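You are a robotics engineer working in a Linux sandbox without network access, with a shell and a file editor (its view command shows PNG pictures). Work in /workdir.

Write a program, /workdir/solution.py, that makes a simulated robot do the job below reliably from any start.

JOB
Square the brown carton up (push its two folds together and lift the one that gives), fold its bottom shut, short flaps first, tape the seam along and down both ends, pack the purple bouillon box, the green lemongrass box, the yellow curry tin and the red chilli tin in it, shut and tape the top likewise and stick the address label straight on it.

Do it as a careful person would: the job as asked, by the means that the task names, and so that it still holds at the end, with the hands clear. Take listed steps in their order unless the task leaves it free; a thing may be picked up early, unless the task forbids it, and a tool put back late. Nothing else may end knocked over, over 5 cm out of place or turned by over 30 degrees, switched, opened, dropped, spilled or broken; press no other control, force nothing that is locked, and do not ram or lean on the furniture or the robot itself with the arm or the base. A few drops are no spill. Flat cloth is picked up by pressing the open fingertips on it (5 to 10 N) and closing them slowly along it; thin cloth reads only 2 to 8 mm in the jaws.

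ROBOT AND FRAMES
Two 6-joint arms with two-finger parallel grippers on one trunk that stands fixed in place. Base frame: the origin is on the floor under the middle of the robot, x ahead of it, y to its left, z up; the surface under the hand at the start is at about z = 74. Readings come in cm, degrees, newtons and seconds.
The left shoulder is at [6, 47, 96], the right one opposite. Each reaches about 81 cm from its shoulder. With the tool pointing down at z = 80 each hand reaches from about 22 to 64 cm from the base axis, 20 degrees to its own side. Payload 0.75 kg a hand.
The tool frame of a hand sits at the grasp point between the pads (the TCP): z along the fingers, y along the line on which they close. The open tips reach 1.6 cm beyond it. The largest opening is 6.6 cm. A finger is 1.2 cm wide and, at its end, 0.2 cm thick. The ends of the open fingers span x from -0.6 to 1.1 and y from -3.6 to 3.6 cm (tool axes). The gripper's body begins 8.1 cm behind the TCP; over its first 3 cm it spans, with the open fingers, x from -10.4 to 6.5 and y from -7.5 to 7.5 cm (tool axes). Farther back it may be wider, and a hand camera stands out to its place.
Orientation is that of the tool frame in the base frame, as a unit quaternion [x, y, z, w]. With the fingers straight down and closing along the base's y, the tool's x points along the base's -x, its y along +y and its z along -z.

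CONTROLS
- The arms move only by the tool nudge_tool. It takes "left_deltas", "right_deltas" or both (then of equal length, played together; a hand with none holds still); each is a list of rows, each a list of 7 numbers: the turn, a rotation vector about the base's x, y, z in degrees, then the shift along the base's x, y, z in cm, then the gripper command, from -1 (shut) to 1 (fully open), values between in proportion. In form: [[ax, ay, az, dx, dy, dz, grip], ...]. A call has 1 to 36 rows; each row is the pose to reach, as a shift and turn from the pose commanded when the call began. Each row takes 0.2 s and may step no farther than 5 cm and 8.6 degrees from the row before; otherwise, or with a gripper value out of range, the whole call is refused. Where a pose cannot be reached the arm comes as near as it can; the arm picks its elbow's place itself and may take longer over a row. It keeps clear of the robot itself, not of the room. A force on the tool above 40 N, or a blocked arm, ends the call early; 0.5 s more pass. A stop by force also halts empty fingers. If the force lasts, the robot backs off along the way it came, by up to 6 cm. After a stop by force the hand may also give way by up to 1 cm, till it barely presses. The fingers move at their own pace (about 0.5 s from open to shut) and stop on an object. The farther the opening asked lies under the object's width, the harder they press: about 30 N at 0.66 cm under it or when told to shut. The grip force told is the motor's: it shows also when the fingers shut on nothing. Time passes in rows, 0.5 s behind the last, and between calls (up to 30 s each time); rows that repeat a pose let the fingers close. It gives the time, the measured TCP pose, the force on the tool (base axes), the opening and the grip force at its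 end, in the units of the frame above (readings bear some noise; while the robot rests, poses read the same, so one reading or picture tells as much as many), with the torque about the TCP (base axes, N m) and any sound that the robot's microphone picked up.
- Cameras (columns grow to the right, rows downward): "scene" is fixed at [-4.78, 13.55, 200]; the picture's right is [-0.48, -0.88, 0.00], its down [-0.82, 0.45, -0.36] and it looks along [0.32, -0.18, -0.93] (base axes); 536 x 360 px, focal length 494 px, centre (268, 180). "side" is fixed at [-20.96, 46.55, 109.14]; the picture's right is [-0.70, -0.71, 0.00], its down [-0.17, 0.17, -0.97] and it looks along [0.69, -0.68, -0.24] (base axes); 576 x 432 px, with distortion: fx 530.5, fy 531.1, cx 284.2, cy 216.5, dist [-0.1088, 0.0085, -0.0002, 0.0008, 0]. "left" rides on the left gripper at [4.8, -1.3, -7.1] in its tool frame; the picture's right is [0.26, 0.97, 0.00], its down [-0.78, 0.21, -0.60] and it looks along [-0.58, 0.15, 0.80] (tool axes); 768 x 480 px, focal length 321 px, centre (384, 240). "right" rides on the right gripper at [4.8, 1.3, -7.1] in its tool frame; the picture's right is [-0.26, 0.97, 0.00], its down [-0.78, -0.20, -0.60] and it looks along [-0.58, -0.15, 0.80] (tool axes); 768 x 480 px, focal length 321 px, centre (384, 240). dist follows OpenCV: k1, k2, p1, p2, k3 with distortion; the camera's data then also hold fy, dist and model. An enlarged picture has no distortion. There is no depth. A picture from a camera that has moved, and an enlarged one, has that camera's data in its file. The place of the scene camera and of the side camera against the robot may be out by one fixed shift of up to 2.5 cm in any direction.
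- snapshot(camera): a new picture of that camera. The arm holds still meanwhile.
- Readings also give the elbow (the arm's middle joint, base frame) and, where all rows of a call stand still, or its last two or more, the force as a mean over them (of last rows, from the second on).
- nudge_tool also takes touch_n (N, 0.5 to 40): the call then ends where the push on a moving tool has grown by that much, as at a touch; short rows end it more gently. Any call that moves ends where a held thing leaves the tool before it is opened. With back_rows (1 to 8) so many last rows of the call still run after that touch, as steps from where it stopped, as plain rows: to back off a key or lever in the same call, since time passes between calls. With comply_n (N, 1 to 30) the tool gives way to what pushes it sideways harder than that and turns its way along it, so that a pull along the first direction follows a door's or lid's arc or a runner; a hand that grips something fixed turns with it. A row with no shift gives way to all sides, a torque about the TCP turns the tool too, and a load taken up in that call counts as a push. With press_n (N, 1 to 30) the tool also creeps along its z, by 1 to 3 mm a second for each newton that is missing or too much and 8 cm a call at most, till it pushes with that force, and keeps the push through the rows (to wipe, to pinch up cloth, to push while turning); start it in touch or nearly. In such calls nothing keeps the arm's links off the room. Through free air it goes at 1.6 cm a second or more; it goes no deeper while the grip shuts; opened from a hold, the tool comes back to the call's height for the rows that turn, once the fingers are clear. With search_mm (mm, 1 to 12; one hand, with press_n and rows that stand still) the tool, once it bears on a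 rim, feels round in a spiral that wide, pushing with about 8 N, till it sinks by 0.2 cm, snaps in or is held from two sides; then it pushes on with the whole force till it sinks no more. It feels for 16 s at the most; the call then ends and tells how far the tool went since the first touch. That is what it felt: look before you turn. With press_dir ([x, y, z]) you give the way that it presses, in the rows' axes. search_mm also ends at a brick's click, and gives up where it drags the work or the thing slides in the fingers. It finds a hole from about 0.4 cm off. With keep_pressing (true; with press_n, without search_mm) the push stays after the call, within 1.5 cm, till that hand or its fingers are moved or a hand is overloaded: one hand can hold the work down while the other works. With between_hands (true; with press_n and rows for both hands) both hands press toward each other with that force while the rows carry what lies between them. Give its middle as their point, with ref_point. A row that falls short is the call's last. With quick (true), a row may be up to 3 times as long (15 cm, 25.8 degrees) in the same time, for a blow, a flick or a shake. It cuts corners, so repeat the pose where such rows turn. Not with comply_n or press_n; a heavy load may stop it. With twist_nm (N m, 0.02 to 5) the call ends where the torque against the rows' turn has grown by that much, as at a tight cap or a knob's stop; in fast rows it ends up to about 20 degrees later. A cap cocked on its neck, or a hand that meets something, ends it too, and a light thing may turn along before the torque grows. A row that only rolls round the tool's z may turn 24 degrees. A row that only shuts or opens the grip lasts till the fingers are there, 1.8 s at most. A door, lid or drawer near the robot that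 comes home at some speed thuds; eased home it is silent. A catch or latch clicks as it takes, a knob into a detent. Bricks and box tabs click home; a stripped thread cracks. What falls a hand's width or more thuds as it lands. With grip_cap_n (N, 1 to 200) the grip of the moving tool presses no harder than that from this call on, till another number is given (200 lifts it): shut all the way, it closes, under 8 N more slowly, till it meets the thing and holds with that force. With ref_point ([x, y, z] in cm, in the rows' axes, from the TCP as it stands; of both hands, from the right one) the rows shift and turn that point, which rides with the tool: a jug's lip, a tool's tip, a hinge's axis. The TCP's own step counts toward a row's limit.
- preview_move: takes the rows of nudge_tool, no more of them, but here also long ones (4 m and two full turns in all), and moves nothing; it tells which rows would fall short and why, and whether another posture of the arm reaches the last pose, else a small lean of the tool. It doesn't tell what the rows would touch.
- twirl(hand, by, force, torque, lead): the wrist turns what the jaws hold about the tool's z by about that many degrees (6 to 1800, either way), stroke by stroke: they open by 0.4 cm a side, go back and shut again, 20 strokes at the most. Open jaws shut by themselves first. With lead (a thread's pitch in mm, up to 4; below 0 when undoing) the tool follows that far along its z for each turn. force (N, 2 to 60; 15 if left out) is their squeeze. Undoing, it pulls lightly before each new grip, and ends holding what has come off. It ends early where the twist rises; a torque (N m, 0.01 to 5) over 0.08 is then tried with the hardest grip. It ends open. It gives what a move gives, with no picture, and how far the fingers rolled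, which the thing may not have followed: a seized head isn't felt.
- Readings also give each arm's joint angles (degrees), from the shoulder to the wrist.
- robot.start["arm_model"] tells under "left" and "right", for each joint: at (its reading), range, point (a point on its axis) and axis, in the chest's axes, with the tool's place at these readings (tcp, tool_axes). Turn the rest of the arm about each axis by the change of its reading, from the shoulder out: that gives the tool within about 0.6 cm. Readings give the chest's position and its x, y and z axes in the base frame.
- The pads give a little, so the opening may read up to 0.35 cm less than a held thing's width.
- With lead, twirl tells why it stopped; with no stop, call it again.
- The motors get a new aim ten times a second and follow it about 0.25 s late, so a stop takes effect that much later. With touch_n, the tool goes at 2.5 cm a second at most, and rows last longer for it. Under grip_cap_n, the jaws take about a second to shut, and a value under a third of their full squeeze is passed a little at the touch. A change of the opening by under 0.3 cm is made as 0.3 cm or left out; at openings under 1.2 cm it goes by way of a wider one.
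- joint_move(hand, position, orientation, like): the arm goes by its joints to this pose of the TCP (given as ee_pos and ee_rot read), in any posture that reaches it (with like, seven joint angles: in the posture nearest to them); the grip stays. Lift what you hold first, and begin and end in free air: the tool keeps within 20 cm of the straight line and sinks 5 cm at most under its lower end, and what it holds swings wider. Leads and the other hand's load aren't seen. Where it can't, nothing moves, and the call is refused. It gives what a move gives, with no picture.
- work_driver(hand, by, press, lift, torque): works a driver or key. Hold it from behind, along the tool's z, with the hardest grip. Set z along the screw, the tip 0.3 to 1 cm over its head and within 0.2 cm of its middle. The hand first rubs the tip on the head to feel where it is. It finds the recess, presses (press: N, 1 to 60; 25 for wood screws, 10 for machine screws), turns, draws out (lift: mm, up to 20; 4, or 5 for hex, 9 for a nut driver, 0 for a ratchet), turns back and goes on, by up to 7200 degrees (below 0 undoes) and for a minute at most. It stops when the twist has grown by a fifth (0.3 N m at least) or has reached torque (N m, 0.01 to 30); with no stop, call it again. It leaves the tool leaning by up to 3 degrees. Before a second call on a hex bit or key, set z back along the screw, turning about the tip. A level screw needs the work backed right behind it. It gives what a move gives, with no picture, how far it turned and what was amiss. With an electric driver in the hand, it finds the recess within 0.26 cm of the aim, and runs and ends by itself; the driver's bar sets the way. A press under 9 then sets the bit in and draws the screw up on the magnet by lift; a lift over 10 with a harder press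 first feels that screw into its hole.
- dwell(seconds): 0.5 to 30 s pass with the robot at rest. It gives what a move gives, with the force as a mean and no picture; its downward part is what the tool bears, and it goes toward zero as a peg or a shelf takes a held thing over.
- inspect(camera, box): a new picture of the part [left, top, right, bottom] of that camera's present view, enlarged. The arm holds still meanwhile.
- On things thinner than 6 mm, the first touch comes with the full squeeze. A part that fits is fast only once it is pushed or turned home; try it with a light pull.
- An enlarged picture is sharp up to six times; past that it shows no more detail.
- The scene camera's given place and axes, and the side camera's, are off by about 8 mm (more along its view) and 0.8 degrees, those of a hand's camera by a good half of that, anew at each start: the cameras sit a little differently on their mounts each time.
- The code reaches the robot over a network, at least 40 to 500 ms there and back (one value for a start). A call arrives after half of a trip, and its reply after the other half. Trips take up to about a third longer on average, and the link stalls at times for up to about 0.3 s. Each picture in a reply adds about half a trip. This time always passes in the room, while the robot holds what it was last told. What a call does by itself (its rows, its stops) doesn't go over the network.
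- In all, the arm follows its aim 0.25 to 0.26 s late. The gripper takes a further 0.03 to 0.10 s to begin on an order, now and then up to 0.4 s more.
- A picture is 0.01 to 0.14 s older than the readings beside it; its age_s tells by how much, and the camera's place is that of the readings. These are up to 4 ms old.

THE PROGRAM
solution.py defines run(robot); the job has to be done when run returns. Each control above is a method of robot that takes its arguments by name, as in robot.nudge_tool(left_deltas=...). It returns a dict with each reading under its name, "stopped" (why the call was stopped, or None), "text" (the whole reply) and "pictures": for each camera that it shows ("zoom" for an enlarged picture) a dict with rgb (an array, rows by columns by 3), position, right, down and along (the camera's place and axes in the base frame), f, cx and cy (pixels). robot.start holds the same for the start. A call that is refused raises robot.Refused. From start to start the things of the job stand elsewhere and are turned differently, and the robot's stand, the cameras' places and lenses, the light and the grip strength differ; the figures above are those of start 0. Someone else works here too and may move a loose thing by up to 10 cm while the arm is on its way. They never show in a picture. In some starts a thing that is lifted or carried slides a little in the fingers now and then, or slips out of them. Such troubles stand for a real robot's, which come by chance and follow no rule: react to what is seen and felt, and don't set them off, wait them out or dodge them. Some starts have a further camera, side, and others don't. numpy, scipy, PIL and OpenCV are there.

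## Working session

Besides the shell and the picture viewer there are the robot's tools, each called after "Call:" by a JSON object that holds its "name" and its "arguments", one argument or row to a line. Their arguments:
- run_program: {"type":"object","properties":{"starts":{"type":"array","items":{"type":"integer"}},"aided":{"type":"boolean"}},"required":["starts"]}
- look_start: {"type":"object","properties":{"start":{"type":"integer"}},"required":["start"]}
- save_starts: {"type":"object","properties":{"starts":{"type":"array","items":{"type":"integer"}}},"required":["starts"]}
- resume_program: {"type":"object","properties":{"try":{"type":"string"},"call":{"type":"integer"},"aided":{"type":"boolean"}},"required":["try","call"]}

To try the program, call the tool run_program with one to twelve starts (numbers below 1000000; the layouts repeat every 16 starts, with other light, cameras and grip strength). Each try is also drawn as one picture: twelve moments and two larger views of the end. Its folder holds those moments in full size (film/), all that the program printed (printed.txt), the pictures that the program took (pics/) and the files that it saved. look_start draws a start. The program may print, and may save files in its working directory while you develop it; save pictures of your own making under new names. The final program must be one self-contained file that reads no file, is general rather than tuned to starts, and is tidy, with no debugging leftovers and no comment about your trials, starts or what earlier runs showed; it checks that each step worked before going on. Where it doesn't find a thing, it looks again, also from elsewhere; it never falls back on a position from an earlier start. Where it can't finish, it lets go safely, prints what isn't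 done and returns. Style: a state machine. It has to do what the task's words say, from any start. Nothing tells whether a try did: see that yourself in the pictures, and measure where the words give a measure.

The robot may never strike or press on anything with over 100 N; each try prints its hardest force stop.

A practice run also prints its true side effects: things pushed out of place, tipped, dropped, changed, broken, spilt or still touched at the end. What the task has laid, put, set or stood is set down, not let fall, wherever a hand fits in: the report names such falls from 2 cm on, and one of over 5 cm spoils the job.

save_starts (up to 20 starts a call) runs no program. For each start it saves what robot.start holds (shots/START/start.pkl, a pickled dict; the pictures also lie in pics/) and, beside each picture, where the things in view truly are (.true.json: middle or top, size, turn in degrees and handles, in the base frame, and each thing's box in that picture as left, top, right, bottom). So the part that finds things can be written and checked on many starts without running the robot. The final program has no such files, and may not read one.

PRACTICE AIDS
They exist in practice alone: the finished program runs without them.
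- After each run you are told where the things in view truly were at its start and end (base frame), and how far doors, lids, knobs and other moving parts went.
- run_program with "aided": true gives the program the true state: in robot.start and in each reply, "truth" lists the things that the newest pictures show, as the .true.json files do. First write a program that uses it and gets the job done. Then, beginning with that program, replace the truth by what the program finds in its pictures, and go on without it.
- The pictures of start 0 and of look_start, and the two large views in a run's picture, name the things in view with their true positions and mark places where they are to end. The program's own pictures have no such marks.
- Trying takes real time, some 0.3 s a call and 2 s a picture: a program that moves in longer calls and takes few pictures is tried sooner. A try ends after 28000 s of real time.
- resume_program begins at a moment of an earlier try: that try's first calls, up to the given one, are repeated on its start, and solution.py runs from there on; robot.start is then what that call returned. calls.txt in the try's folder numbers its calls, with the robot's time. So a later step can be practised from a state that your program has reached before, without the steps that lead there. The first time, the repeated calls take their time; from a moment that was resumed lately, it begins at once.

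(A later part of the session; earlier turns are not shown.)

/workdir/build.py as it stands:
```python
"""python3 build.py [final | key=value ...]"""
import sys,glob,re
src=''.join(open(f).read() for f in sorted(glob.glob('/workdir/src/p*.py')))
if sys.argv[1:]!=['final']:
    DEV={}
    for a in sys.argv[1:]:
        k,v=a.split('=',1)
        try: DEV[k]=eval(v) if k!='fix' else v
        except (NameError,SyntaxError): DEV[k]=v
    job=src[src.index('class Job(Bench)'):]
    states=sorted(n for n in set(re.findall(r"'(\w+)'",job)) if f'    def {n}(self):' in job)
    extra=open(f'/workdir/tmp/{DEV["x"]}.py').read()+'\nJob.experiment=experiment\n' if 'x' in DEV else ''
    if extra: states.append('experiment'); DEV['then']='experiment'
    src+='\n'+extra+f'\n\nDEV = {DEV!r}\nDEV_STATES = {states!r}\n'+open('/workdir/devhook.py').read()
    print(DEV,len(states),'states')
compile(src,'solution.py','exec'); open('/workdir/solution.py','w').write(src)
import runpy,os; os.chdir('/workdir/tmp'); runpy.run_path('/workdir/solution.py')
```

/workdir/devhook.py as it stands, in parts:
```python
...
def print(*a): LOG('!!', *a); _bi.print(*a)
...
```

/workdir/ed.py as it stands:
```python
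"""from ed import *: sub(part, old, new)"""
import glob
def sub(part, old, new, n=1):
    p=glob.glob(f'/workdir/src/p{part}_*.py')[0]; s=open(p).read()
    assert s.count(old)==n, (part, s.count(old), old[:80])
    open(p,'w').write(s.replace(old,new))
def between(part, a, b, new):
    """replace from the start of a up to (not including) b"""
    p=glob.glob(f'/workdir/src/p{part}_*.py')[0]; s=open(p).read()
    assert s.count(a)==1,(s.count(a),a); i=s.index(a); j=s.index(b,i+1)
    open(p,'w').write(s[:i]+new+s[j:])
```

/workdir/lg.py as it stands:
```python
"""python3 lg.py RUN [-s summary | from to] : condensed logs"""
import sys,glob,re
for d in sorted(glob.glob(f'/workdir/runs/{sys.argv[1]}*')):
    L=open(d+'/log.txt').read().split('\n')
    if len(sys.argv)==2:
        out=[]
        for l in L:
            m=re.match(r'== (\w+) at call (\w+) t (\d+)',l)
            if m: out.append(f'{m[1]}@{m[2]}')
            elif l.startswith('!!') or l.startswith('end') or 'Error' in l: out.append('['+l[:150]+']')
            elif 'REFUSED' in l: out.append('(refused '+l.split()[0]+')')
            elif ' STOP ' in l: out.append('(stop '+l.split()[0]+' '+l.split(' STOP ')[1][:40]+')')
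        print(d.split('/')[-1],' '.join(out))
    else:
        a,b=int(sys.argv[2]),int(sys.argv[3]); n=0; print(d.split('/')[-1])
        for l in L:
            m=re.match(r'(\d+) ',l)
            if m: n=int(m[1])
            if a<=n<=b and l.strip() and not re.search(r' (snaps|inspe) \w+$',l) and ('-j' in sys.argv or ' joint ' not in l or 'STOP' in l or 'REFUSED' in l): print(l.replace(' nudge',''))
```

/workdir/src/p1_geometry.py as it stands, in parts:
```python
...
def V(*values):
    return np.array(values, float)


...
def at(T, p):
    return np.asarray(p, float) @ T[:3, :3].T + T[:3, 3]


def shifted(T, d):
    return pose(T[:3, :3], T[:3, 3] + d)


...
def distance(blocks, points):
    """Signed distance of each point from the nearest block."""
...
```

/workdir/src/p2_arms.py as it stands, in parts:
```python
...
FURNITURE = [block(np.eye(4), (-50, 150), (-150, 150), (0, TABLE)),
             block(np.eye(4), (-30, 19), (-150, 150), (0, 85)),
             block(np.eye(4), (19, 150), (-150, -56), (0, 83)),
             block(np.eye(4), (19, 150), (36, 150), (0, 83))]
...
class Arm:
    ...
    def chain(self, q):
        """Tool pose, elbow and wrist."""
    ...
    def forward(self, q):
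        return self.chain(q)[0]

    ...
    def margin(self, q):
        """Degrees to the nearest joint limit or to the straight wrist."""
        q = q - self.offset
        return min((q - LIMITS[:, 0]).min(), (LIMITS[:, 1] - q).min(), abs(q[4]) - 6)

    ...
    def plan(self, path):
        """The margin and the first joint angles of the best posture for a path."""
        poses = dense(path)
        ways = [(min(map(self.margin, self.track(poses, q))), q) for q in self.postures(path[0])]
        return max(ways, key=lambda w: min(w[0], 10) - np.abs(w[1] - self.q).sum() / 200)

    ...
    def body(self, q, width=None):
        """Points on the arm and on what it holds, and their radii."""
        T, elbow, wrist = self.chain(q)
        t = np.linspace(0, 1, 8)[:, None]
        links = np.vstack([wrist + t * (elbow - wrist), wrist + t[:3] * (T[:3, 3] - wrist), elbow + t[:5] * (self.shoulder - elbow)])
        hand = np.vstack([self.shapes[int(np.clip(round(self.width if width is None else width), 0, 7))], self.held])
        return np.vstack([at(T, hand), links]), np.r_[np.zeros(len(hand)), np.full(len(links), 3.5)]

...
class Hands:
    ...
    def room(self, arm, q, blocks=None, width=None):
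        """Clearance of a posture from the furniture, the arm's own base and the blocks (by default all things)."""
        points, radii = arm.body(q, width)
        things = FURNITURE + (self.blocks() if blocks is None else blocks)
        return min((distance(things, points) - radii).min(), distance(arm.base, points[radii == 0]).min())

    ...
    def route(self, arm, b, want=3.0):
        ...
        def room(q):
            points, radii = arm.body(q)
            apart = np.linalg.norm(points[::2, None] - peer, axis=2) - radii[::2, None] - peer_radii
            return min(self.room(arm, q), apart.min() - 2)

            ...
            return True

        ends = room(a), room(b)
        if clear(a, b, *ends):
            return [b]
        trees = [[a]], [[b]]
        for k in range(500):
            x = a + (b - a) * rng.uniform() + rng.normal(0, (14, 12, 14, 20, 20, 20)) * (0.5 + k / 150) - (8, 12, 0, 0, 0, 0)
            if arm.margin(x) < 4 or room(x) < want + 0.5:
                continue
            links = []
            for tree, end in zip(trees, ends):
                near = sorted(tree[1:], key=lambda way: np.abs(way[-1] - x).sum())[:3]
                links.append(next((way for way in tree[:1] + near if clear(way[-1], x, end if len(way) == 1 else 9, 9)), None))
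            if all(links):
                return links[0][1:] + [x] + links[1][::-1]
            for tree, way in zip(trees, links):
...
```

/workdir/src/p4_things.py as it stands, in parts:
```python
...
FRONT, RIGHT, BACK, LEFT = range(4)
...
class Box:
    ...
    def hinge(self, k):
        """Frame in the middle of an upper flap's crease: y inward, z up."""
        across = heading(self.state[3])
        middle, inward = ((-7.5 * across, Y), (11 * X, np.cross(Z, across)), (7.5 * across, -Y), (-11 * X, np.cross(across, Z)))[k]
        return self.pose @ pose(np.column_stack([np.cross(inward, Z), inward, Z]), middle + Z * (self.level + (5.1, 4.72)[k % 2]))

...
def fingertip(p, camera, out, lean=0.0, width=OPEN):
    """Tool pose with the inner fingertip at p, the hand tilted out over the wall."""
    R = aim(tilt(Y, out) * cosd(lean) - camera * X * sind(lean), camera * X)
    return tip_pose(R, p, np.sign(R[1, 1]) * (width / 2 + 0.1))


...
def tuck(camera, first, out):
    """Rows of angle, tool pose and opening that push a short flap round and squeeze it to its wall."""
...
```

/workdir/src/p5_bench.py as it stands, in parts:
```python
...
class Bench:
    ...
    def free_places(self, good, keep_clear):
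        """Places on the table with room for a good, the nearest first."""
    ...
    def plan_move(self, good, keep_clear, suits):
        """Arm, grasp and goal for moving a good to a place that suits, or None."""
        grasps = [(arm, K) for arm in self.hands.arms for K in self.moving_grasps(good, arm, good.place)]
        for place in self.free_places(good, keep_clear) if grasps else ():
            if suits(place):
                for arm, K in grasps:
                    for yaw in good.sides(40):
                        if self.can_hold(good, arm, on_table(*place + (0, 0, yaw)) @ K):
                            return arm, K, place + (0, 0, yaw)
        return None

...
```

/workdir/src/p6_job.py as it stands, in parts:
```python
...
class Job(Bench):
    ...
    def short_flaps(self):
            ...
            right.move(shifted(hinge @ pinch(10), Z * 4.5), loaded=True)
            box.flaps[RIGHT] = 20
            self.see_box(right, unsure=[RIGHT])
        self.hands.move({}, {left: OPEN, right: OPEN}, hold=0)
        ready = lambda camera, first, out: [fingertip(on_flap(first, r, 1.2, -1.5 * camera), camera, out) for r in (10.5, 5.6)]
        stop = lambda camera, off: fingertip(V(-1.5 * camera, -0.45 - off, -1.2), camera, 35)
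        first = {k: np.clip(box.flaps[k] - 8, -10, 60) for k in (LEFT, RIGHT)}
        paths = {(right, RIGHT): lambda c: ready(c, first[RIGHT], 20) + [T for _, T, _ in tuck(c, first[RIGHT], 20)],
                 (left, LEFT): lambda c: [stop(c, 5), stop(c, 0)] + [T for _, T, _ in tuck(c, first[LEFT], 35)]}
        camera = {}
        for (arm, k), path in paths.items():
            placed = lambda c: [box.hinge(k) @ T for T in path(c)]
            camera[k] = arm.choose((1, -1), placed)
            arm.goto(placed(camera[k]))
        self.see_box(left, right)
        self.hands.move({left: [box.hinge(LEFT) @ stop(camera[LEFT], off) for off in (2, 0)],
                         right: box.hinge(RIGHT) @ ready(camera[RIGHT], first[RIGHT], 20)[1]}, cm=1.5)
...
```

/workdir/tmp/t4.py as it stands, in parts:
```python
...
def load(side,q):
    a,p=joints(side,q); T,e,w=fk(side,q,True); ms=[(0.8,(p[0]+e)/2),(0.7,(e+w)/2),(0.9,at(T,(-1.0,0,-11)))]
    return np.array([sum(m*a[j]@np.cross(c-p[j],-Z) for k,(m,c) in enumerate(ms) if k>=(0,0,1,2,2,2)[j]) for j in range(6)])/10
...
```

```bash
cd /workdir && cat devhook.py; python3 lg.py 088_start17 555 575 -j | cut -c1-260; ls runs/088_start17 | head -20
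```

```text
# ---- development hook (not part of the final program)
import sys as _sys, os as _os, pickle as _pk, glob as _glob, re as _re, traceback as _tb, time as _time, builtins as _bi
np.set_printoptions(precision=1, suppress=True, linewidth=220)
_log = open('log.txt', 'w', buffering=1)
def LOG(*a): _bi.print(*a, file=_log)
def print(*a): LOG('!!', *a); _bi.print(*a)
def _where():
    f, out = _sys._getframe(1), []
    while f:
        s = f.f_locals.get('self')
        if isinstance(s, Bench) and f.f_code.co_name not in ('run', 'g', '<lambda>', '<listcomp>', '<dictcomp>', '<genexpr>'): out.append(f'{f.f_code.co_name}:{f.f_lineno}')
        f = f.f_back
    return '<'.join(out[:1] + out[1:][-1:])
def _drawn(view, solids, colour):
    im = np.ascontiguousarray(view.rgb[..., ::-1]); S = view.local(np.array(solids))
    for uv, W in view.outlines(S).values(): cv2.polylines(im, [np.round(np.clip(uv, -1e5, 1e5) * 8).astype(np.int32)], True, (255, 200, 0), 1, cv2.LINE_AA, 3)
    r = view.rim(S)
    if r:
        st = np.maximum(r[4], .9); f, g, h = find_edges(view.tint(colour), view.hidden(colour), r[2], r[3] * st[:, None], 5); hit = g & (np.abs(f * st / r[4]) < 3)
        for p, a, b in zip(r[2], hit, h):
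            if a or not b: cv2.circle(im, tuple(np.round(p).astype(int).tolist()), 2, (0, 255, 0) if a else (0, 0, 255), -1)
    return im
class _Tap:
    def __init__(s, robot): s.robot, s.start, s.Refused, s.n, s.job, s.truth, s.move, s.t, s.fits = robot, robot.start, robot.Refused, 0, None, {}, None, 0, 0
    def __getattr__(s, name):
        def call(**k):
            s.n += 1
            try: r = getattr(s.robot, name)(**k)
            except s.Refused as e: LOG(s.n, _where(), name, 'REFUSED', str(e)[:200]); s.n -= DEV.get('refused', 0); raise
            s.t = r.get('time_s', s.t)
            if 'right_moment' in r: s.last = r
            if 'truth' in r: s.truth = {t['name']: t for t in r['truth']}
            line = f"{s.n} {s.t:.0f}s {_where()} {name[:5]}"
            if name in ('nudge_tool', 'joint_move', 'dwell'):
                s.move = s.n, r['time_s'], r['right_ee_pos']
                for a in s.job.hands.arms:
                    if a.side + '_deltas' in k or k.get('hand') == a.side:
                        a.read(r)
                        line += f" {a.side[0].upper()}{len(k.get(a.side + '_deltas', []))} tip{a.tip} " + (f"lag{a.lag} a{gap(a.goal, a.pose)[1]:.0f} F{a.force.round()} w{a.width:.2f}" + (f" M{(s.job.box.pose[:3, :3].T @ a.moment).round()}" if 'tape' in _where() and a.side == 'right' else '') if name != 'joint_move' else f'q{a.q.round()}')
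                text = r['text']; extra = _re.findall(r'(?:heard|sound)[^\n]*', text) + [l for l in text.split('\n') if 'short' in l]
                line += ''.join(' | ' + x[:200] for x in extra) + (f" STOP {r['stopped']}" if r['stopped'] else '')
            else: line += ' ' + k.get('camera', '')
            LOG(_re.sub(r'\[ +', '[', _re.sub(r' +', ' ', line)).replace('. ', ' ').replace('.]', ']'))
            if name == 'nudge_tool' and _where().split('<')[-1].split(':')[0] in DEV.get('probe', ()):
                cv2.imwrite(f'f{s.n:03d}_probe.jpg', s.inspect(camera='scene', box=[160, 70, 428, 250])['pictures']['zoom']['rgb'][..., ::-1]); LOG('      ' + _true_box() + ''.join(f" gun{at(inv(s.job.box.pose @ pose(p=Z * s.job.box.top)), v['centre'])}" for n, v in s.truth.items() if n == 'red tape gun' and 'tape' in _where()))
            return r
        return call
def _true_box():
    t = _tap.truth
    if 'brown carton' not in t: return ''
    c = t['brown carton']; out = f"truth front{V(*c['centre'])} yaw {c['yaw']} tilt {c['tilt']}"
    if 'brown carton back wall' in t: out += f" mid{(V(*c['centre']) + t['brown carton back wall']['centre']) / 2}"
    return out + ' ' + ' '.join(n.split()[2][0] + f"{v['now']:.0f}" for n, v in sorted(t.items()) if n.startswith('brown carton ') and 'now' in v and ('top' if _tap.job.box and _tap.job.box.upright else 'bottom') in n) + ''.join(f" sq{v['now']:.0f}" for n, v in t.items() if n == 'brown carton left wall')
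_fit = Fit.__init__
def _fit2(self, views, colour, model, *a, **k):
    _fit(self, views, colour, model, *a, **k); _tap.fits += 1; tag = f'{_tap.n:03d}_{_tap.fits:03d}'
    line = f'    fit {tag} {colour} share {self.share:.2f} n {self.count}'
    if len(self.x) < 20:
        line += f' x{self.x} sd {np.sqrt(np.trace(self.cov[:2, :2])):.2f}'
        T = _tap.truth
        if colour == 'tape': S = model(self.x); line += f' roll {S[0].mean(0)} roller {S[1].mean(0)}'
        if colour == 'card': line += '\n      ' + _true_box()
        for n, v in T.items():
            if colour != 'card' and (n.startswith(colour) and 'gun' not in n or colour in ('red', 'tape') and n == 'red tape gun' or colour == 'paper' and 'label' in n) and 'centre' in v: line += f" | {n.split()[-1]} {v['centre']} {v.get('yaw')} t{v.get('tilt')}"
    LOG(_re.sub(r'\[ +', '[', _re.sub(r'(?<=\S) +', ' ', line)))
    if len(self.x) < 20 or self.share < 0.8:
        for i, v in enumerate(views): cv2.imwrite(f'f{tag}_{i}.jpg', _drawn(v, model(self.x), colour), [cv2.IMWRITE_JPEG_QUALITY, 80])
Fit.__init__ = _fit2
_bfit = Box.fit
def _bfit2(self, views, *a, **k):
    before = self.state.copy(); r = _bfit(self, views, *a, **k)
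    if _tap.truth:
        _pk.dump(dict(where=_where(), before=before, state=self.state, upright=self.upright, ok=r, truth=_tap.truth, q=[a.q for a in _tap.job.hands.arms], w=[a.width for a in _tap.job.hands.arms],
                  views=[dict(png=cv2.imencode('.png', v.rgb)[1], f=v.f, centre=v.centre, camera=v.camera, name=v.arm.side if v.arm else 'scene', white=_tap.job.eyes.white[v.arm.side if v.arm else 'scene']) for v in views]), open(f'box_{_tap.n:03d}.pkl', 'wb'))
    return r
Box.fit = _bfit2
_cov = coverage
def coverage(view, points, aside):
    r = _cov(view, points, aside); im = np.ascontiguousarray(view.rgb[..., ::-1]); LOG('    coverage', r)
    for p in view.pixel(points): cv2.circle(im, tuple(np.round(np.clip(p, -1e4, 1e4)).astype(int).tolist()), 1, (255, 0, 0), -1)
    cv2.imwrite(f'f{_tap.n:03d}_cov.jpg', im); return r
class _P(_pk.Pickler):
    def persistent_id(s, o): return 'robot' if o is _tap else o.__name__ if isinstance(o, type) and globals().get(o.__name__) is o else None
class _U(_pk.Unpickler):
    def persistent_load(s, p): return _tap if p == 'robot' else globals()[p]
class _Stop(Exception): pass
def _state(name, f):
    def g(self):
        LOG(f'== {name} at call {_tap.move and _tap.move[0]} t {_tap.t:.0f} cpu {_time.process_time():.0f}')
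        if _tap.move:
            with open(f'job_{_tap.move[1]:.1f}_{name}.pkl', 'wb') as h:
                _pk.dump((_tap.move, name), h); o = self.eyes.overview; keep = dict(o.__dict__)
                for k in ('rgb', 'light', 'hue', 'chroma', 'dark'): o.__dict__.pop(k, None)
                _P(h).dump(self); o.__dict__.update(keep)
        if name == DEV.get('stop') or (name, self.done) == DEV.get('stop'): raise _Stop
        try: return f(self)
        except Trouble:
            LOG('   ', ' '.join(f'{x.name}:{x.lineno}' for x in _tb.extract_tb(_sys.exc_info()[2])[1:])); self.troubled = getattr(self, 'troubled', 0) + 1
            for cam in ('scene', 'left', 'right') if DEV.get('shots', 1) else ():
                cv2.imwrite(f'f{_tap.n + 1:03d}_trouble_{cam}.jpg', (self.eyes.scene(grid((25, 60), (-35, 5), (80, 80))) if cam == 'scene' else self.eyes.hand(getattr(self, cam))).rgb[..., ::-1])
            LOG('      ' + _true_box())
            if self.troubled > DEV.get('troubles', 99): LOG('!!', name, _sys.exc_info()[1]); _bi.print(name, _sys.exc_info()[1]); raise _Stop
            raise
    return g
for _n in DEV_STATES: setattr(Job, _n, _state(_n, getattr(Job, _n)))
def run(robot):
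    global _tap
    _tap = _Tap(robot); t = robot.start['time_s']; state = 'survey'
    if t > 0:
        hits = []
        for p in sorted(_glob.glob(f'/workdir/runs/{DEV["src"]}*/job_*.pkl'), key=lambda p: -_os.path.getmtime(p)):
            move, name = _pk.load(open(p, 'rb'))
            if move[0] == DEV['call'] and DEV.get('state', name) == name: hits.append(p)
        h = open(hits[-1], 'rb'); _tap.move, state = _pk.load(h); job = _U(h).load(); _tap.n = _tap.move[0]; job.troubled = 0; LOG('resumed', hits[-1], np.subtract(_tap.move[2], robot.start['right_ee_pos']))
        for a in job.hands.arms: a.read(robot.start)
        state = DEV.get('then', state); exec(DEV.get('fix', ''), globals(), dict(job=job))
    else: job = Job(_tap)
    _tap.job = job
    try: job.run(state)
    except _Stop: LOG('stopped')
    except Exception: LOG(_tb.format_exc()); _bi.print(_tb.format_exc()[-400:])
    LOG(f'end t {_tap.t:.0f} cpu {_time.process_time():.0f}')
088_start17
555 711s park:1000<pack:1807 joint L0 tip[32.9 69.1 104.7] q[-40 -24 119 2 52 -1]
== pack at call 555 t 711 cpu 16
    fit 556_044 card share 0.97 n 270 x[40.5 -14.6 -47.1 92.4 -26.2 0.3 -24.2 -0.6 90. 90. 90. 89.8] sd 0.06
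      truth front[46.4 -8.7 79.2] yaw -47.0 tilt 90 
    fit 559_045 red share 0.90 n 54 x[41.1 12. 0. ] sd 0.07 | tin [41.5, 12.3, 75.8] 139.0 t0
560 713s take:1117<pack:1810 R1 tip[32.2 -69.3 104.4] lag[0.2 0 0 ] a0 F[0 0 -3] w6.19
561 715s take:1118<pack:1810 joint R0 tip[55.4 -8.9 103.1] q[33 29 60 18 56 2]
562 716s take:1118<pack:1810 joint R0 tip[48.6 13.7 108.1] q[53 43 42 15 30 -17]
563 718s take:1118<pack:1810 joint R0 tip[40.6 12.1 80.4] q[59 59 46 1 46 -2]
564 718s take:1119<pack:1810 R2 tip[40.9 11.7 79.2] lag[0.1 0.2 0.4] a1 F[-6 -11 2] w6.19
    fit 565_046 red share 0.84 n 42 x[41.4 11.9 -0. ] sd 0.08 | tin [41.5, 12.3, 75.8] 139.0 t0
566 720s take:1122<pack:1810 R2 tip[41.4 11.8 77.9] lag[-0 0 0] a0 F[-7 -11 2] w6.19
567 721s take:1124<pack:1810 R4 tip[41.3 11.7 75.2] lag[0 0.2 -0.1] a0 F[-3 -5 3] w6.19
568 723s take:1125<pack:1810 R4 tip[41.4 11.9 75.3] lag[-0.1 -0 -0.2] a0 F[-6 -11 4] w4.44
569 724s take:1132<pack:1810 R4 tip[41.4 11.7 80.8] lag[-0 0.2 0.3] a0 F[6 10 -4] w4.44
570 726s pack:1819 joint R0 tip[36.1 16.6 85.6] q[63 57 42 10 47 -7] STOP stopped (right hand): the force on the tool passed its limit at 53 N (the readings are from after the stop); the commanded pose is now the measured one
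    pack:1819 goto:379 travel:372 swing:367
      truth front[46.4 -8.7 79.2] yaw -47.0 tilt 90 f-25 l-2 sq87
!! pack stopped (right hand): the force on the tool passed its limit at 53 N (the readings are from after the stop); the commanded pose is now the measured one
stopped
end t 726 cpu 17
box_329.pkl
box_334.pkl
box_346.pkl
box_352.pkl
box_362.pkl
box_378.pkl
box_379.pkl
box_400.pkl
box_411.pkl
box_432.pkl
box_452.pkl
box_462.pkl
box_484.pkl
box_506.pkl
box_527.pkl
box_538.pkl
box_556.pkl
calls.txt
f329_001_0.jpg
f330_probe.jpg
```

```bash
cd /workdir && python3 - <<'EOF'
from ed import *
sub(2,"if arm.margin(x) < 4 or room(x) < want + 0.5:","if arm.margin(x) < 4 or x[2] < 55 or room(x) < want + 0.5:")
sub(5,"""        for place in self.free_places(good, keep_clear) if grasps else ():
            if suits(place):
""","""        places = self.free_places(good, keep_clear) if grasps else []
        for spare, place in [(spare, place) for spare in (0.7, 0.2) for place in places]:
            if all(suits(place + spare * d) for d in (Y, X, -Y, -X)):
""")
EOF
python3 lg.py 088_start17 440 485 | cut -c1-200; python3 build.py troubles=0 src=088_start17 call=555 state=pack
```

```text
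088_start17
442 572s take:1119<pack:1810 R2 tip[33.7 10.3 79.5] lag[-0 0.1 -0.1] a0 F[-1 -2 2] w6.00
    fit 443_024 green share 0.99 n 72 x[33.8 10.2 74.5] sd 0.10 | box [33.9, 10.8, 75.7] -105.0 t0
444 573s take:1122<pack:1810 R2 tip[33.8 9.8 76.9] lag[-0 0.4 0.8] a1 F[-2 -2 2] w6.00
445 574s take:1123<pack:1810 R2 tip[34 10.4 78.1] lag[-0.2 0.1 0.2] a0 F[-6 -14 2] w6.00
446 575s take:1124<pack:1810 R4 tip[33.9 10.2 75.4] lag[-0.1 0.3 0.2] a1 F[0 1 2] w6.00
447 578s take:1125<pack:1810 R4 tip[33.7 10 74.9] lag[0.1 0.5 0.6] a1 F[-6 -12 2] w4.28
448 579s take:1132<pack:1810 R4 tip[33.9 10.2 81.1] lag[-0.1 0.2 0.4] a0 F[1 3 -5] w4.28
    fit 452_025 card share 0.81 n 281 x[40.4 -14.9 -46.8 92.3 -26.1 0.4 -22.6 0.2 90. 90. 90. 89.9] sd 0.05
      truth front[46.1 -9.2 79.2] yaw -47.0 tilt 90 mid[40.8 -14.7 79.2] b-25 f-25 l-1 r-0 sq87
453 584s pack:1823 R2 tip[40.4 -15 94.5] lag[0 0.1 -0.1] a0 F[2 2 -4] w4.28
454 586s pack:1826 R7 tip[40.4 -15 83.4] lag[0 0.1 0.1] a1 F[1 0 3] w4.28
455 589s pack:1827 R9 tip[38.3 -17.1 76.8] lag[-0.1 0.2 -0.7] a0 F[-7 -7 16] w4.23
456 590s release:1141<pack:1830 R2 tip[38.2 -17.2 76.2] lag[0 0.2 -0.1] a0 F[1 2 4] w5.43
457 593s pack:1831 R12 tip[40.5 -14.9 94.3] lag[-0.1 0.1 0 ] a0 F[0 0 -4] w5.43
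    fit 460_026 green share 0.92 n 47 x[38.2 -17.6 133.8] sd 0.07 | box [38.7, -17.2, 76.4] 133.0 t0
== pack at call 459 t 596 cpu 9
    fit 462_027 card share 0.96 n 275 x[40.5 -14.7 -46.8 92.5 -26.2 0.2 -24.3 -0.3 90. 90. 90. 89.9] sd 0.06
      truth front[46.3 -8.8 79.2] yaw -47.0 tilt 90 
    fit 465_028 yellow share 0.85 n 50 x[44. 4.3 -0. ] sd 0.07 | tin [44.4, 4.6, 75.9] -91.0 t0
    fit 466_029 red share 0.90 n 53 x[44.7 13.9 0. ] sd 0.07 | tin [45.0, 14.2, 75.8] 139.0 t0
467 600s take:1117<pack:1807 L1 tip[32.7 69.1 104.8] lag[0.2 0 -0 ] a0 F[-2 0 -3] w6.55
470 605s take:1119<pack:1807 L2 tip[44 4.5 79.6] lag[-0 -0.1 0.2] a0 F[-6 6 2] w6.55
    fit 471_030 yellow share 0.89 n 47 x[43.8 4.6 -0. ] sd 0.07 | tin [44.4, 4.6, 75.9] -91.0 t0
472 606s take:1122<pack:1807 L2 tip[43.8 4.8 78 ] lag[0.1 -0.1 0.1] a0 F[0 -2 3] w6.55
473 607s take:1123<pack:1807 L2 tip[44 4.5 78.1] lag[-0.1 0.1 0.1] a0 F[-4 5 2] w6.55
474 608s take:1124<pack:1807 L4 tip[43.8 4.7 75.2] lag[0.1 -0.1 0.2] a0 F[-2 2 3] w6.55
475 610s take:1125<pack:1807 L4 tip[43.8 4.7 75 ] lag[0.1 -0.2 0.4] a1 F[-2 2 3] w4.99
476 612s take:1132<pack:1807 L4 tip[43.9 4.6 81.1] lag[0 -0 0.2] a0 F[2 -1 -5] w4.99
479 617s set_down:1148<pack:1807 L6 tip[38.2 6.1 75.2] lag[0.1 -0.1 0.1] a1 F[-0 1 3] w4.85
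480 618s release:1141<pack:1807 L2 tip[38.2 6 75.2] lag[0 0 0.1] a0 F[1 -2 2] w6.16
481 620s set_down:1152<pack:1807 L4 tip[38.3 5.7 82.6] lag[-0.1 0.2 -0.3] a1 F[0 -0 -5] w6.16
== pack at call 483 t 624 cpu 10
    fit 484_031 card share 0.98 n 269 x[40.5 -14.6 -46.9 92.5 -26.5 0.3 -24.1 -0.2 90. 90. 90. 89.9] sd 0.06
      truth front[46.3 -8.8 79.2] yaw -47.0 tilt 90 
{'troubles': 0, 'src': '088_start17', 'call': 555, 'state': 'pack'} 18 states
```

Call:
{"name": "resume_program", "arguments": {
  "try": "088_start17",
  "call": 555,
  "aided": true
}}

```text
start 17: the program ran to its end; ended at 773 s after 54 calls; force stops 0; side effects: none; picture: runs/089_start17/film.png
truly, at the start (base frame, cm): brown carton middle [32.6, -17.5, 74.2], turned -98.0 degrees; purple bouillon box middle [30.4, 2.6, 75.6], turned 13.0 degrees; brown carton inside top [28.1, -16.8, 81.8], turned -98.0 degrees; green lemongrass box middle [33.7, 12.2, 75.7], turned -3.0 degrees; yellow curry tin middle [43.0, 2.7, 75.9], turned -91.0 degrees; red chilli tin middle [45.0, 14.2, 75.8], turned 139.0 degrees; address label middle [57.8, 9.5, 81.5], turned -85.0 degrees; blue toothpick holder middle [26.2, 28.5, 76.9], turned -90.0 degrees; black pepper shaker middle [33.4, 31.5, 76.8], turned -90.0 degrees; brown carton left wall middle [33.0, -14.0, 74.8], turned to 2.0 degrees (shut 90.0, open 0.0); brown carton left bottom flap middle [24.6, -12.8, 74.8], turned to 0.0 degrees (shut 90.0, open 0.0); brown carton left top flap middle [41.4, -15.1, 74.8], turned to 0.0 degrees (shut 90.0, open 0.0); brown carton front bottom flap middle [23.7, -16.2, 74.2], turned to 0.0 degrees (shut 90.0, open 0.0); brown carton front top flap middle [41.4, -18.7, 74.2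], turned to 0.0 degrees (shut 90.0, open 0.0); brown carton back wall middle [30.5, -32.3, 75.1], turned to 178.0 degrees (shut 90.0, open 0.0); small sherry glass middle [26.2, 35.5, 76.8], turned -90.0 degrees
truly, at the end (base frame, cm): brown carton middle [46.3, -8.7, 79.2], turned -47.0 degrees; purple bouillon box middle [44.0, -11.4, 76.3], turned 130.0 degrees; brown carton inside top [40.7, -14.0, 74.8], turned -47.0 degrees; green lemongrass box middle [38.6, -17.1, 76.4], turned 133.0 degrees; yellow curry tin middle [44.1, -11.6, 79.8], turned -99.0 degrees; red chilli tin middle [38.6, -17.3, 79.9], turned 32.0 degrees; address label middle [57.8, 9.5, 81.5], turned -85.0 degrees; brown carton left top flap middle [33.3, -5.9, 87.7], turned to -1.1 degrees (shut 90.0, open 0.0); brown carton right top flap middle [47.6, -21.5, 87.5], turned to 19.2 degrees (shut 90.0, open 0.0); brown carton left wall middle [33.3, -6.0, 79.2], turned to 87.4 degrees (shut 90.0, open 0.0); brown carton right wall middle [48.5, -22.4, 79.2], turned to 87.4 degrees (shut 90.0, open 0.0); brown carton front top flap middle [47.5, -7.7, 87.8], turned to -24.7 degrees (shut 90.0, open 0.0); brown carton left bottom flap middle [36.0, -8.7, 74.6], turned to 89.9 degrees (shut 90.0, open 0.0); brown carton back top flap middle [34.3, -20.8, 87.7], turned to -26.1 degrees (shut 90.0, open 0.0); brown carton right bottom flap middle [45.8, -19.7, 74.6], turned to 89.9 degrees (shut 90.0, open 0.0); brown carton back wall middle [35.5, -19.6, 79.2], turned to 92.6 degrees (shut 90.0, open 0.0)
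truly, parts that move: brown carton left wall turns from 90 (shut) to 0 (open) degrees: 2 at the start, 2 to 87.4 on the way, 87.4 at the end; brown carton left bottom flap turns from 90 (shut) to 0 (open) degrees: 0 at the start, 0 to 90.7 on the way, 89.9 at the end; brown carton left top flap turns from 90 (shut) to 0 (open) degrees: 0 at the start, -1.2 to 0 on the way, -1.1 at the end; brown carton front bottom flap turns from 90 (shut) to 0 (open) degrees: 0 at the start, 0 to 90.3 on the way, 90.2 at the end; brown carton front top flap turns from 90 (shut) to 0 (open) degrees: 0 at the start, -53.4 to 0.9 on the way, -24.7 at the end; brown carton back wall turns from 90 (shut) to 0 (open) degrees: 178 at the start, 92.6 to 178 on the way, 92.6 at the end; brown carton right top flap turns from 90 (shut) to 0 (open) degrees: -0 at the start, -0.8 to 46.9 on the way, 19.2 at the end; brown carton back top flap turns from 90 (shut) to 0 (open) degrees: 0.1 at the start, -53.4 to 1.9 on the way, -26.1 at the end
short_flaps the arm found no way
```

```bash
cd /workdir && python3 lg.py 089_start17 555 640 -j | cut -c1-230
```

```text
089_start17
    fit 556_001 card share 0.98 n 280 x[40.5 -14.5 -47.3 92.4 -26.2 0.2 -24.2 -0.2 90. 90. 90. 89.8] sd 0.06
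      truth front[46.4 -8.7 79.2] yaw -47.0 tilt 90 
    fit 559_002 red share 0.93 n 56 x[41.1 12. 0. ] sd 0.07 | tin [41.5, 12.3, 75.8] 139.0 t0
560 712s take:1118<pack:1811 R1 tip[32.2 -69.3 104.4] lag[0.1 -0 0 ] a0 F[-0 -1 -3] w6.19
561 718s take:1119<pack:1811 joint R0 tip[53.1 -26.8 115.8] q[19 6 70 10 67 21]
562 719s take:1119<pack:1811 joint R0 tip[23.7 -7.2 131.6] q[57 -5 57 19 77 27]
563 721s take:1119<pack:1811 joint R0 tip[40.9 11.4 79.8] q[59 59 45 1 47 -1]
564 722s take:1120<pack:1811 R2 tip[41.2 11.8 79.2] lag[-0.1 0.3 0.4] a1 F[-6 -12 2] w6.19
    fit 565_003 red share 0.81 n 42 x[41.4 11.9 -0. ] sd 0.08 | tin [41.5, 12.3, 75.8] 139.0 t0
566 723s take:1123<pack:1811 R2 tip[41.3 11.9 77.8] lag[0.1 -0 0.1] a0 F[1 1 3] w6.19
567 725s take:1125<pack:1811 R4 tip[41.4 11.7 75.2] lag[-0 0.2 -0.1] a1 F[-7 -10 4] w6.19
568 727s take:1126<pack:1811 R4 tip[41.5 11.9 75.3] lag[-0.1 0 -0.2] a0 F[-3 -5 4] w4.44
569 728s take:1133<pack:1811 R4 tip[41.4 11.7 80.8] lag[-0.1 0.1 0.3] a0 F[1 2 -6] w4.44
570 732s pack:1820 joint R0 tip[28.5 2.8 132.8] q[74 -0 72 -44 33 73]
571 734s pack:1820 joint R0 tip[40.9 -14.8 94.3] q[55 28 74 -29 85 107]
    fit 573_004 card share 0.81 n 310 x[40.6 -14.4 -47.1 92.1 -27.7 0.4 -22.5 0.4 90. 90. 90. 89.8] sd 0.05
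      truth front[46.4 -8.7 79.2] yaw -47.0 tilt 90 mid[41. -14.2 79.2] b-26 f-25 l-1 r-0 sq87
574 735s pack:1824 R2 tip[40.9 -14.8 95.2] lag[0.1 0 -0.6] a1 F[3 4 -2] w4.44
575 736s pack:1825 R2 tip[40.9 -14.9 93.7] lag[0.1 0.1 0.4] a1 F[0 1 3] w4.44
576 738s pack:1827 R5 tip[41 -14.8 87 ] lag[0.1 0.1 0.5] a1 F[1 2 2] w4.44
577 740s pack:1828 R9 tip[38.4 -17.3 80.3] lag[0 0.2 -0.1] a0 F[0 0 3] w4.44
578 742s release:1142<pack:1831 R2 tip[38.3 -17.5 80 ] lag[0.1 0.3 0.2] a0 F[-0 -4 2] w5.63
579 744s pack:1832 R10 tip[41.3 -14.7 94.7] lag[-0.2 -0 0.2] a1 F[0 1 -4] w5.63
580 745s peek:1008<pack:1833 joint R0 tip[38.9 -23 105.8] q[44 14 71 -16 101 95]
581 747s peek:1008<pack:1833 joint R0 tip[38.3 -13.7 97.7] q[31 23 78 34 85 59]
    fit 582_005 red share 0.83 n 50 x[38.4 -17.6 -0. ] sd 0.06 | tin [38.6, -17.3, 79.9] 32.0 t0
== short_flaps at call 581 t 747 cpu 6
    fit 583_006 card share 0.94 n 211 x[40.6 -14.5 -47.2 92.4 -27.4 0.4 -22.8 0.5 90. 90. 90. 89.8] sd 0.09
      truth front[46.4 -8.7 79.2] yaw -47.0 tilt 90 mid[41. -14.2 79.2] b-26 f-25 l-1 r-0 sq87
584 749s pinch_flap:1456<short_flaps:1485 R1 tip[38.3 -13.7 97.6] lag[-0 0 0] a0 F[-3 -1 -2] w5.04
585 750s pinch_flap:1457<short_flaps:1485 joint R0 tip[46.6 -27.4 109.6] q[18 9 72 16 87 3]
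586 752s pinch_flap:1457<short_flaps:1485 joint R0 tip[47.7 -22.7 93.8] q[30 27 71 -0 82 -15]
    fit 588_007 card share 0.96 n 323 x[40.6 -14.5 -47.3 92.3 -26.7 -0.5 -23.6 -0.3 90. 90. 90. 89.8] sd 0.06
      truth front[46.4 -8.7 79.2] yaw -47.0 tilt 90 mid[41. -14.2 79.2] b-26 f-25 l-1 r-0
589 754s pinch_flap:1459<short_flaps:1485 R5 tip[48.2 -22.8 89.2] lag[0 0 0.1] a0 F[0 0 2] w5.04
590 755s pinch_flap:1460<short_flaps:1485 R2 tip[48 -22.9 88.9] lag[0.1 0.1 0.3] a1 F[4 1 4] w0.23
591 758s short_flaps:1487 R11 tip[45.2 -20 87.4] lag[0 0.2 0.1] a1 F[-1 -4 1] w0.25
592 760s short_flaps:1488 R6 tip[46.8 -21.6 88.8] lag[0.1 0.2 0.2] a1 F[1 1 -2] w0.23
593 761s short_flaps:1489 R1 tip[46.9 -21.6 89.2] lag[-0 0.2 -0.2] a0 F[3 4 -3] w6.60
594 762s short_flaps:1490 R3 tip[47.5 -22.4 93.7] lag[-0.1 0.3 0 ] a0 F[1 1 -4] w6.60
    fit 596_008 card share 0.92 n 351 x[40.6 -14.5 -47.2 92.4 -27.7 20.2 -22.4 -0.1 90. 90. 90. 89.8] sd 0.07
      truth front[46.3 -8.7 79.2] yaw -47.0 tilt 90 mid[40.9 -14.2 79.2] b-26 f-25 l-1 r19
597 764s short_flaps:1493 L1 tip[32.8 69 104.9] lag[0.2 0.1 -0.1] a0 F[-0 0 -4] w6.60 R1 tip[47.5 -22.3 93.8] lag[-0.1 0.3 -0.1] a0 F[2 0 -4] w6.60
598 765s short_flaps:1503 joint R0 tip[55.1 -28.2 112.7] q[23 16 58 -5 79 -16]
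599 766s short_flaps:1503 joint R0 tip[50.7 -23.4 92.6] q[20 40 55 18 95 -25]
600 768s short_flaps:1503 joint L0 tip[37.9 67.5 105.8] q[-20 -17 113 -27 56 3]
601 770s short_flaps:1503 joint L0 tip[36.3 3.5 114.2] q[64 -4 103 -63 25 -20]
602 short_flaps:1503 joint_move REFUSED it found no way there; nothing moved
603 771s short_flaps:1503 joint L0 tip[32.4 -1.6 96.9] q[69 13 104 -56 23 -19]
604 short_flaps:1503 joint_move REFUSED it found no way there; nothing moved
605 772s short_flaps:1503 joint L0 tip[29.5 -2.2 88.5] q[71 22 104 -53 23 -19]
606 short_flaps:1503 joint_move REFUSED it found no way there; nothing moved
    short_flaps:1503 goto:379 travel:372 swing:362 swing:362 swing:360
      truth front[46.3 -8.7 79.2] yaw -47.0 tilt 90 mid[ 40.9 -14.2  79.2] b-26 f-25 l-1 r19 sq87
!! short_flaps the arm found no way
stopped
end t 772 cpu 7
```

```bash
cd /workdir; sed -n 600,608p runs/089_start17/calls.txt | cut -c1-330; cat lib.py | head -40
```

```text
600 767.7 s joint_move
601 770.1 s joint_move
602 771.3 s joint_move
603 772.4 s joint_move
604 772.5 s inspect
605 772.6 s snapshot
606 772.8 s snapshot
"""exec the parts into one namespace: from lib import *"""
import glob,os,sys,pickle,json,time
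for _f in sorted(glob.glob('/workdir/src/p*.py')): exec(compile(open(_f).read(),_f,'exec'),globals())
np.set_printoptions(precision=2,suppress=True,linewidth=170)
def load_pic(path):
    p=json.load(open(path.replace('.png','.json'))); p={k:(np.array(v,float) if isinstance(v,list) else v) for k,v in p.items()}
    p['rgb']=cv2.imread(path)[...,::-1].copy(); return p
def drawn(view,solids,colour=None):
    im=np.ascontiguousarray(view.rgb[...,::-1]); S=view.local(np.array(solids))
    for uv,W in view.outlines(S).values(): cv2.polylines(im,[np.round(uv*8).astype(np.int32)],True,(255,200,0),1,cv2.LINE_AA,3)
    r=colour and view.rim(S)
    if r:
        st=np.maximum(r[4],.9); f,g,h=find_edges(view.tint(colour),view.hidden(colour),r[2],r[3]*st[:,None],5); hit=g&(np.abs(f*st/r[4])<2.5)
        for p,a,b in zip(r[2],hit,h):
            if a or not b: cv2.circle(im,tuple(np.round(p).astype(int).tolist()),2,(0,255,0) if a else (0,0,255),-1)
    return im
```

```bash
cd /workdir && cat >> lib.py <<'EOF'
class _R:
    start={}; Refused=KeyError
def load_job(path):
    class U(pickle.Unpickler):
        def persistent_load(s,p): return _R if p=='robot' else globals()[p]
    h=open(path,'rb'); pickle.load(h); return U(h).load()
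EOF
ls runs/089_start17/job*; python3 - <<'EOF'
from lib import *
j=load_job(glob.glob('runs/089_start17/job*short*')[0]); box=j.box; L=j.left
stop = lambda camera, off: fingertip(V(-1.5 * camera, -0.45 - off, -1.2), camera, 35)
print(L.offset)
for c in (1,-1):
    path=[box.hinge(LEFT)@T for T in [stop(c,5),stop(c,0)]+[T for _,T,_ in tuck(c,-8,35)]]
    m,q=L.plan(path); P,r=L.body(q,6.6); i=np.argsort(distance(FURNITURE[1:2],P)-r)[:3]
    print(c,m,q,L.chain(q)[1:], path[0][:3,3],'\n',P[i],distance(FURNITURE[1:2],P)[i], 'low',P[:,2].min())
    Pr=at(L.forward(q-L.offset),L.shapes[-1]); print('read', Pr[np.argsort(distance(FURNITURE[1:2],Pr))[:2]], L.forward(q-L.offset)[:3,3])
EOF
grep -h REFUSED runs/0[78]*/log.txt | cut -c1-150 | sort | uniq -c | sort -rn | head -20
```

```text
runs/089_start17/job_711.4_pack.pkl
runs/089_start17/job_747.1_short_flaps.pkl
[-0.38  0.17 -0.6   1.82  1.56 -1.12]
1 10.937936411030098 [ 70.11  27.28 108.22 -50.07  18.49 159.55] (array([ 12.49,  29.05, 119.91]), array([19.65,  9.28, 98.51])) [27.75  1.17 82.13] 
 [[18.22  6.89 84.46]
 [17.83  7.28 85.26]
 [19.17  8.63 85.26]] [-0.54  0.26  0.31] low 78.69760730190758
read [[17.84  6.86 84.4 ]
 [18.84  8.58 85.17]] [27.22  0.83 82.17]
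-1 14.046443515246594 [ 73.87  29.1  104.74 -48.74  21.6  -19.06] (array([ 11.51,  27.95, 119.29]), array([17.52,  7.16, 98.51])) [25.63 -0.95 82.13] 
 [[17.89  3.97 84.28]
 [18.29  2.63 82.58]
 [15.88  4.56 84.46]] [-0.72 -0.71 -0.54] low 78.69760730190755
read [[17.88  2.51 82.55]
 [17.51  3.88 84.23]] [25.12 -1.28 82.18]
      1 92 calibrate:1246<g:1926 joint_move REFUSED it found no way there; nothing moved
      1 90 calibrate:1246<g:1926 joint_move REFUSED it found no way there; nothing moved
      1 88 calibrate:1246<g:1926 joint_move REFUSED it found no way there; nothing moved
      1 606 short_flaps:1503 joint_move REFUSED it found no way there; nothing moved
      1 604 short_flaps:1503 joint_move REFUSED it found no way there; nothing moved
      1 602 short_flaps:1503 joint_move REFUSED it found no way there; nothing moved
      1 44 calibrate:1246<g:1926 joint_move REFUSED it found no way there; nothing moved
      1 42 calibrate:1246<g:1926 joint_move REFUSED it found no way there; nothing moved
      1 40 calibrate:1246<g:1926 joint_move REFUSED it found no way there; nothing moved
      1 168 square:1403 joint_move REFUSED it found no way there; nothing moved
```

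```bash
cd /workdir && python3 - <<'EOF'
from ed import *
sub(6,"lambda c: [stop(c, 5), stop(c, 0)] +","lambda c: [shifted(stop(c, 3), Z * 3), stop(c, 0)] +")
EOF
python3 build.py troubles=0 src=089_start17 call=581 state=short_flaps
```

```text
{'troubles': 0, 'src': '089_start17', 'call': 581, 'state': 'short_flaps'} 18 states
```

Call:
{"name": "resume_program", "arguments": {
  "try": "089_start17",
  "call": 581,
  "aided": true
}}

```text
start 17: the program ran to its end; ended at 1012 s after 153 calls; force stops 0; side effects: red chilli tin was let fall 2 cm into its place; picture: runs/090_start17/film.png
truly, at the start (base frame, cm): brown carton middle [32.6, -17.5, 74.2], turned -98.0 degrees; purple bouillon box middle [30.4, 2.6, 75.6], turned 13.0 degrees; brown carton inside top [28.1, -16.8, 81.8], turned -98.0 degrees; green lemongrass box middle [33.7, 12.2, 75.7], turned -3.0 degrees; yellow curry tin middle [43.0, 2.7, 75.9], turned -91.0 degrees; red chilli tin middle [45.0, 14.2, 75.8], turned 139.0 degrees; address label middle [57.8, 9.5, 81.5], turned -85.0 degrees; blue toothpick holder middle [26.2, 28.5, 76.9], turned -90.0 degrees; black pepper shaker middle [33.4, 31.5, 76.8], turned -90.0 degrees; brown carton left wall middle [33.0, -14.0, 74.8], turned to 2.0 degrees (shut 90.0, open 0.0); brown carton left bottom flap middle [24.6, -12.8, 74.8], turned to 0.0 degrees (shut 90.0, open 0.0); brown carton left top flap middle [41.4, -15.1, 74.8], turned to 0.0 degrees (shut 90.0, open 0.0); brown carton front bottom flap middle [23.7, -16.2, 74.2], turned to 0.0 degrees (shut 90.0, open 0.0); brown carton front top flap middle [41.4, -18.7, 74.2], turned to 0.0 degrees (shut 90.0, open 0.0); brown carton back wall middle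 [30.5, -32.3, 75.1], turned to 178.0 degrees (shut 90.0, open 0.0); small sherry glass middle [26.2, 35.5, 76.8], turned -90.0 degrees
truly, at the end (base frame, cm): brown carton middle [47.1, -8.8, 79.2], turned -43.0 degrees; yellow curry tin middle [45.6, -11.3, 79.8], turned -96.0 degrees; red chilli tin middle [41.1, 11.7, 75.8], turned 141.0 degrees; address label middle [44.5, -12.7, 84.5], turned -133.0 degrees; wooden leg middle [36.1, -68.2, 78.0], turned -90.0 degrees; wooden leg middle [36.1, -73.8, 78.0], turned -90.0 degrees; wooden leg middle [36.1, -79.4, 78.0], turned -90.0 degrees; thumb nut middle [29.1, -66.3, 74.6], turned -90.0 degrees; thumb nut middle [29.1, -71.9, 74.6], turned -90.0 degrees; wooden leg middle [36.1, -85.0, 78.0], turned -90.0 degrees; thumb nut middle [29.1, -77.5, 74.6], turned -90.0 degrees; green dip pot middle [26.2, 52.2, 75.8], turned -90.0 degrees; snuffer lid middle [27.1, -85.4, 75.1], turned -90.0 degrees; steel drip dish middle [49.6, -68.5, 75.0], turned -90.0 degrees; red tape gun middle [48.0, -54.3, 76.9], turned -2.0 degrees; broth cup lid middle [33.4, 48.0, 75.4], turned -90.0 degrees
truly, parts that move: brown carton left wall turns from 90 (shut) to 0 (open) degrees: 2 at the start, 2 to 87.5 on the way, 87.5 at the end; brown carton left bottom flap turns from 90 (shut) to 0 (open) degrees: 0 at the start, 0 to 89.9 on the way, 89.8 at the end; brown carton left top flap turns from 90 (shut) to 0 (open) degrees: 0 at the start, -1.2 to 152.1 on the way, 90.1 at the end; brown carton front bottom flap turns from 90 (shut) to 0 (open) degrees: 0 at the start, 0 to 90.2 on the way, 90 at the end; brown carton front top flap turns from 90 (shut) to 0 (open) degrees: 0 at the start, -24.7 to 90.4 on the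 way, 90.3 at the end; brown carton back wall turns from 90 (shut) to 0 (open) degrees: 178 at the start, 92.5 to 178 on the way, 92.5 at the end; brown carton right top flap turns from 90 (shut) to 0 (open) degrees: -0 at the start, -0.5 to 155.5 on the way, 93.6 at the end; brown carton back top flap turns from 90 (shut) to 0 (open) degrees: -26.1 at the start, -26.1 to 90.4 on the way, 90.3 at the end
The carton is packed, taped and labelled.
```

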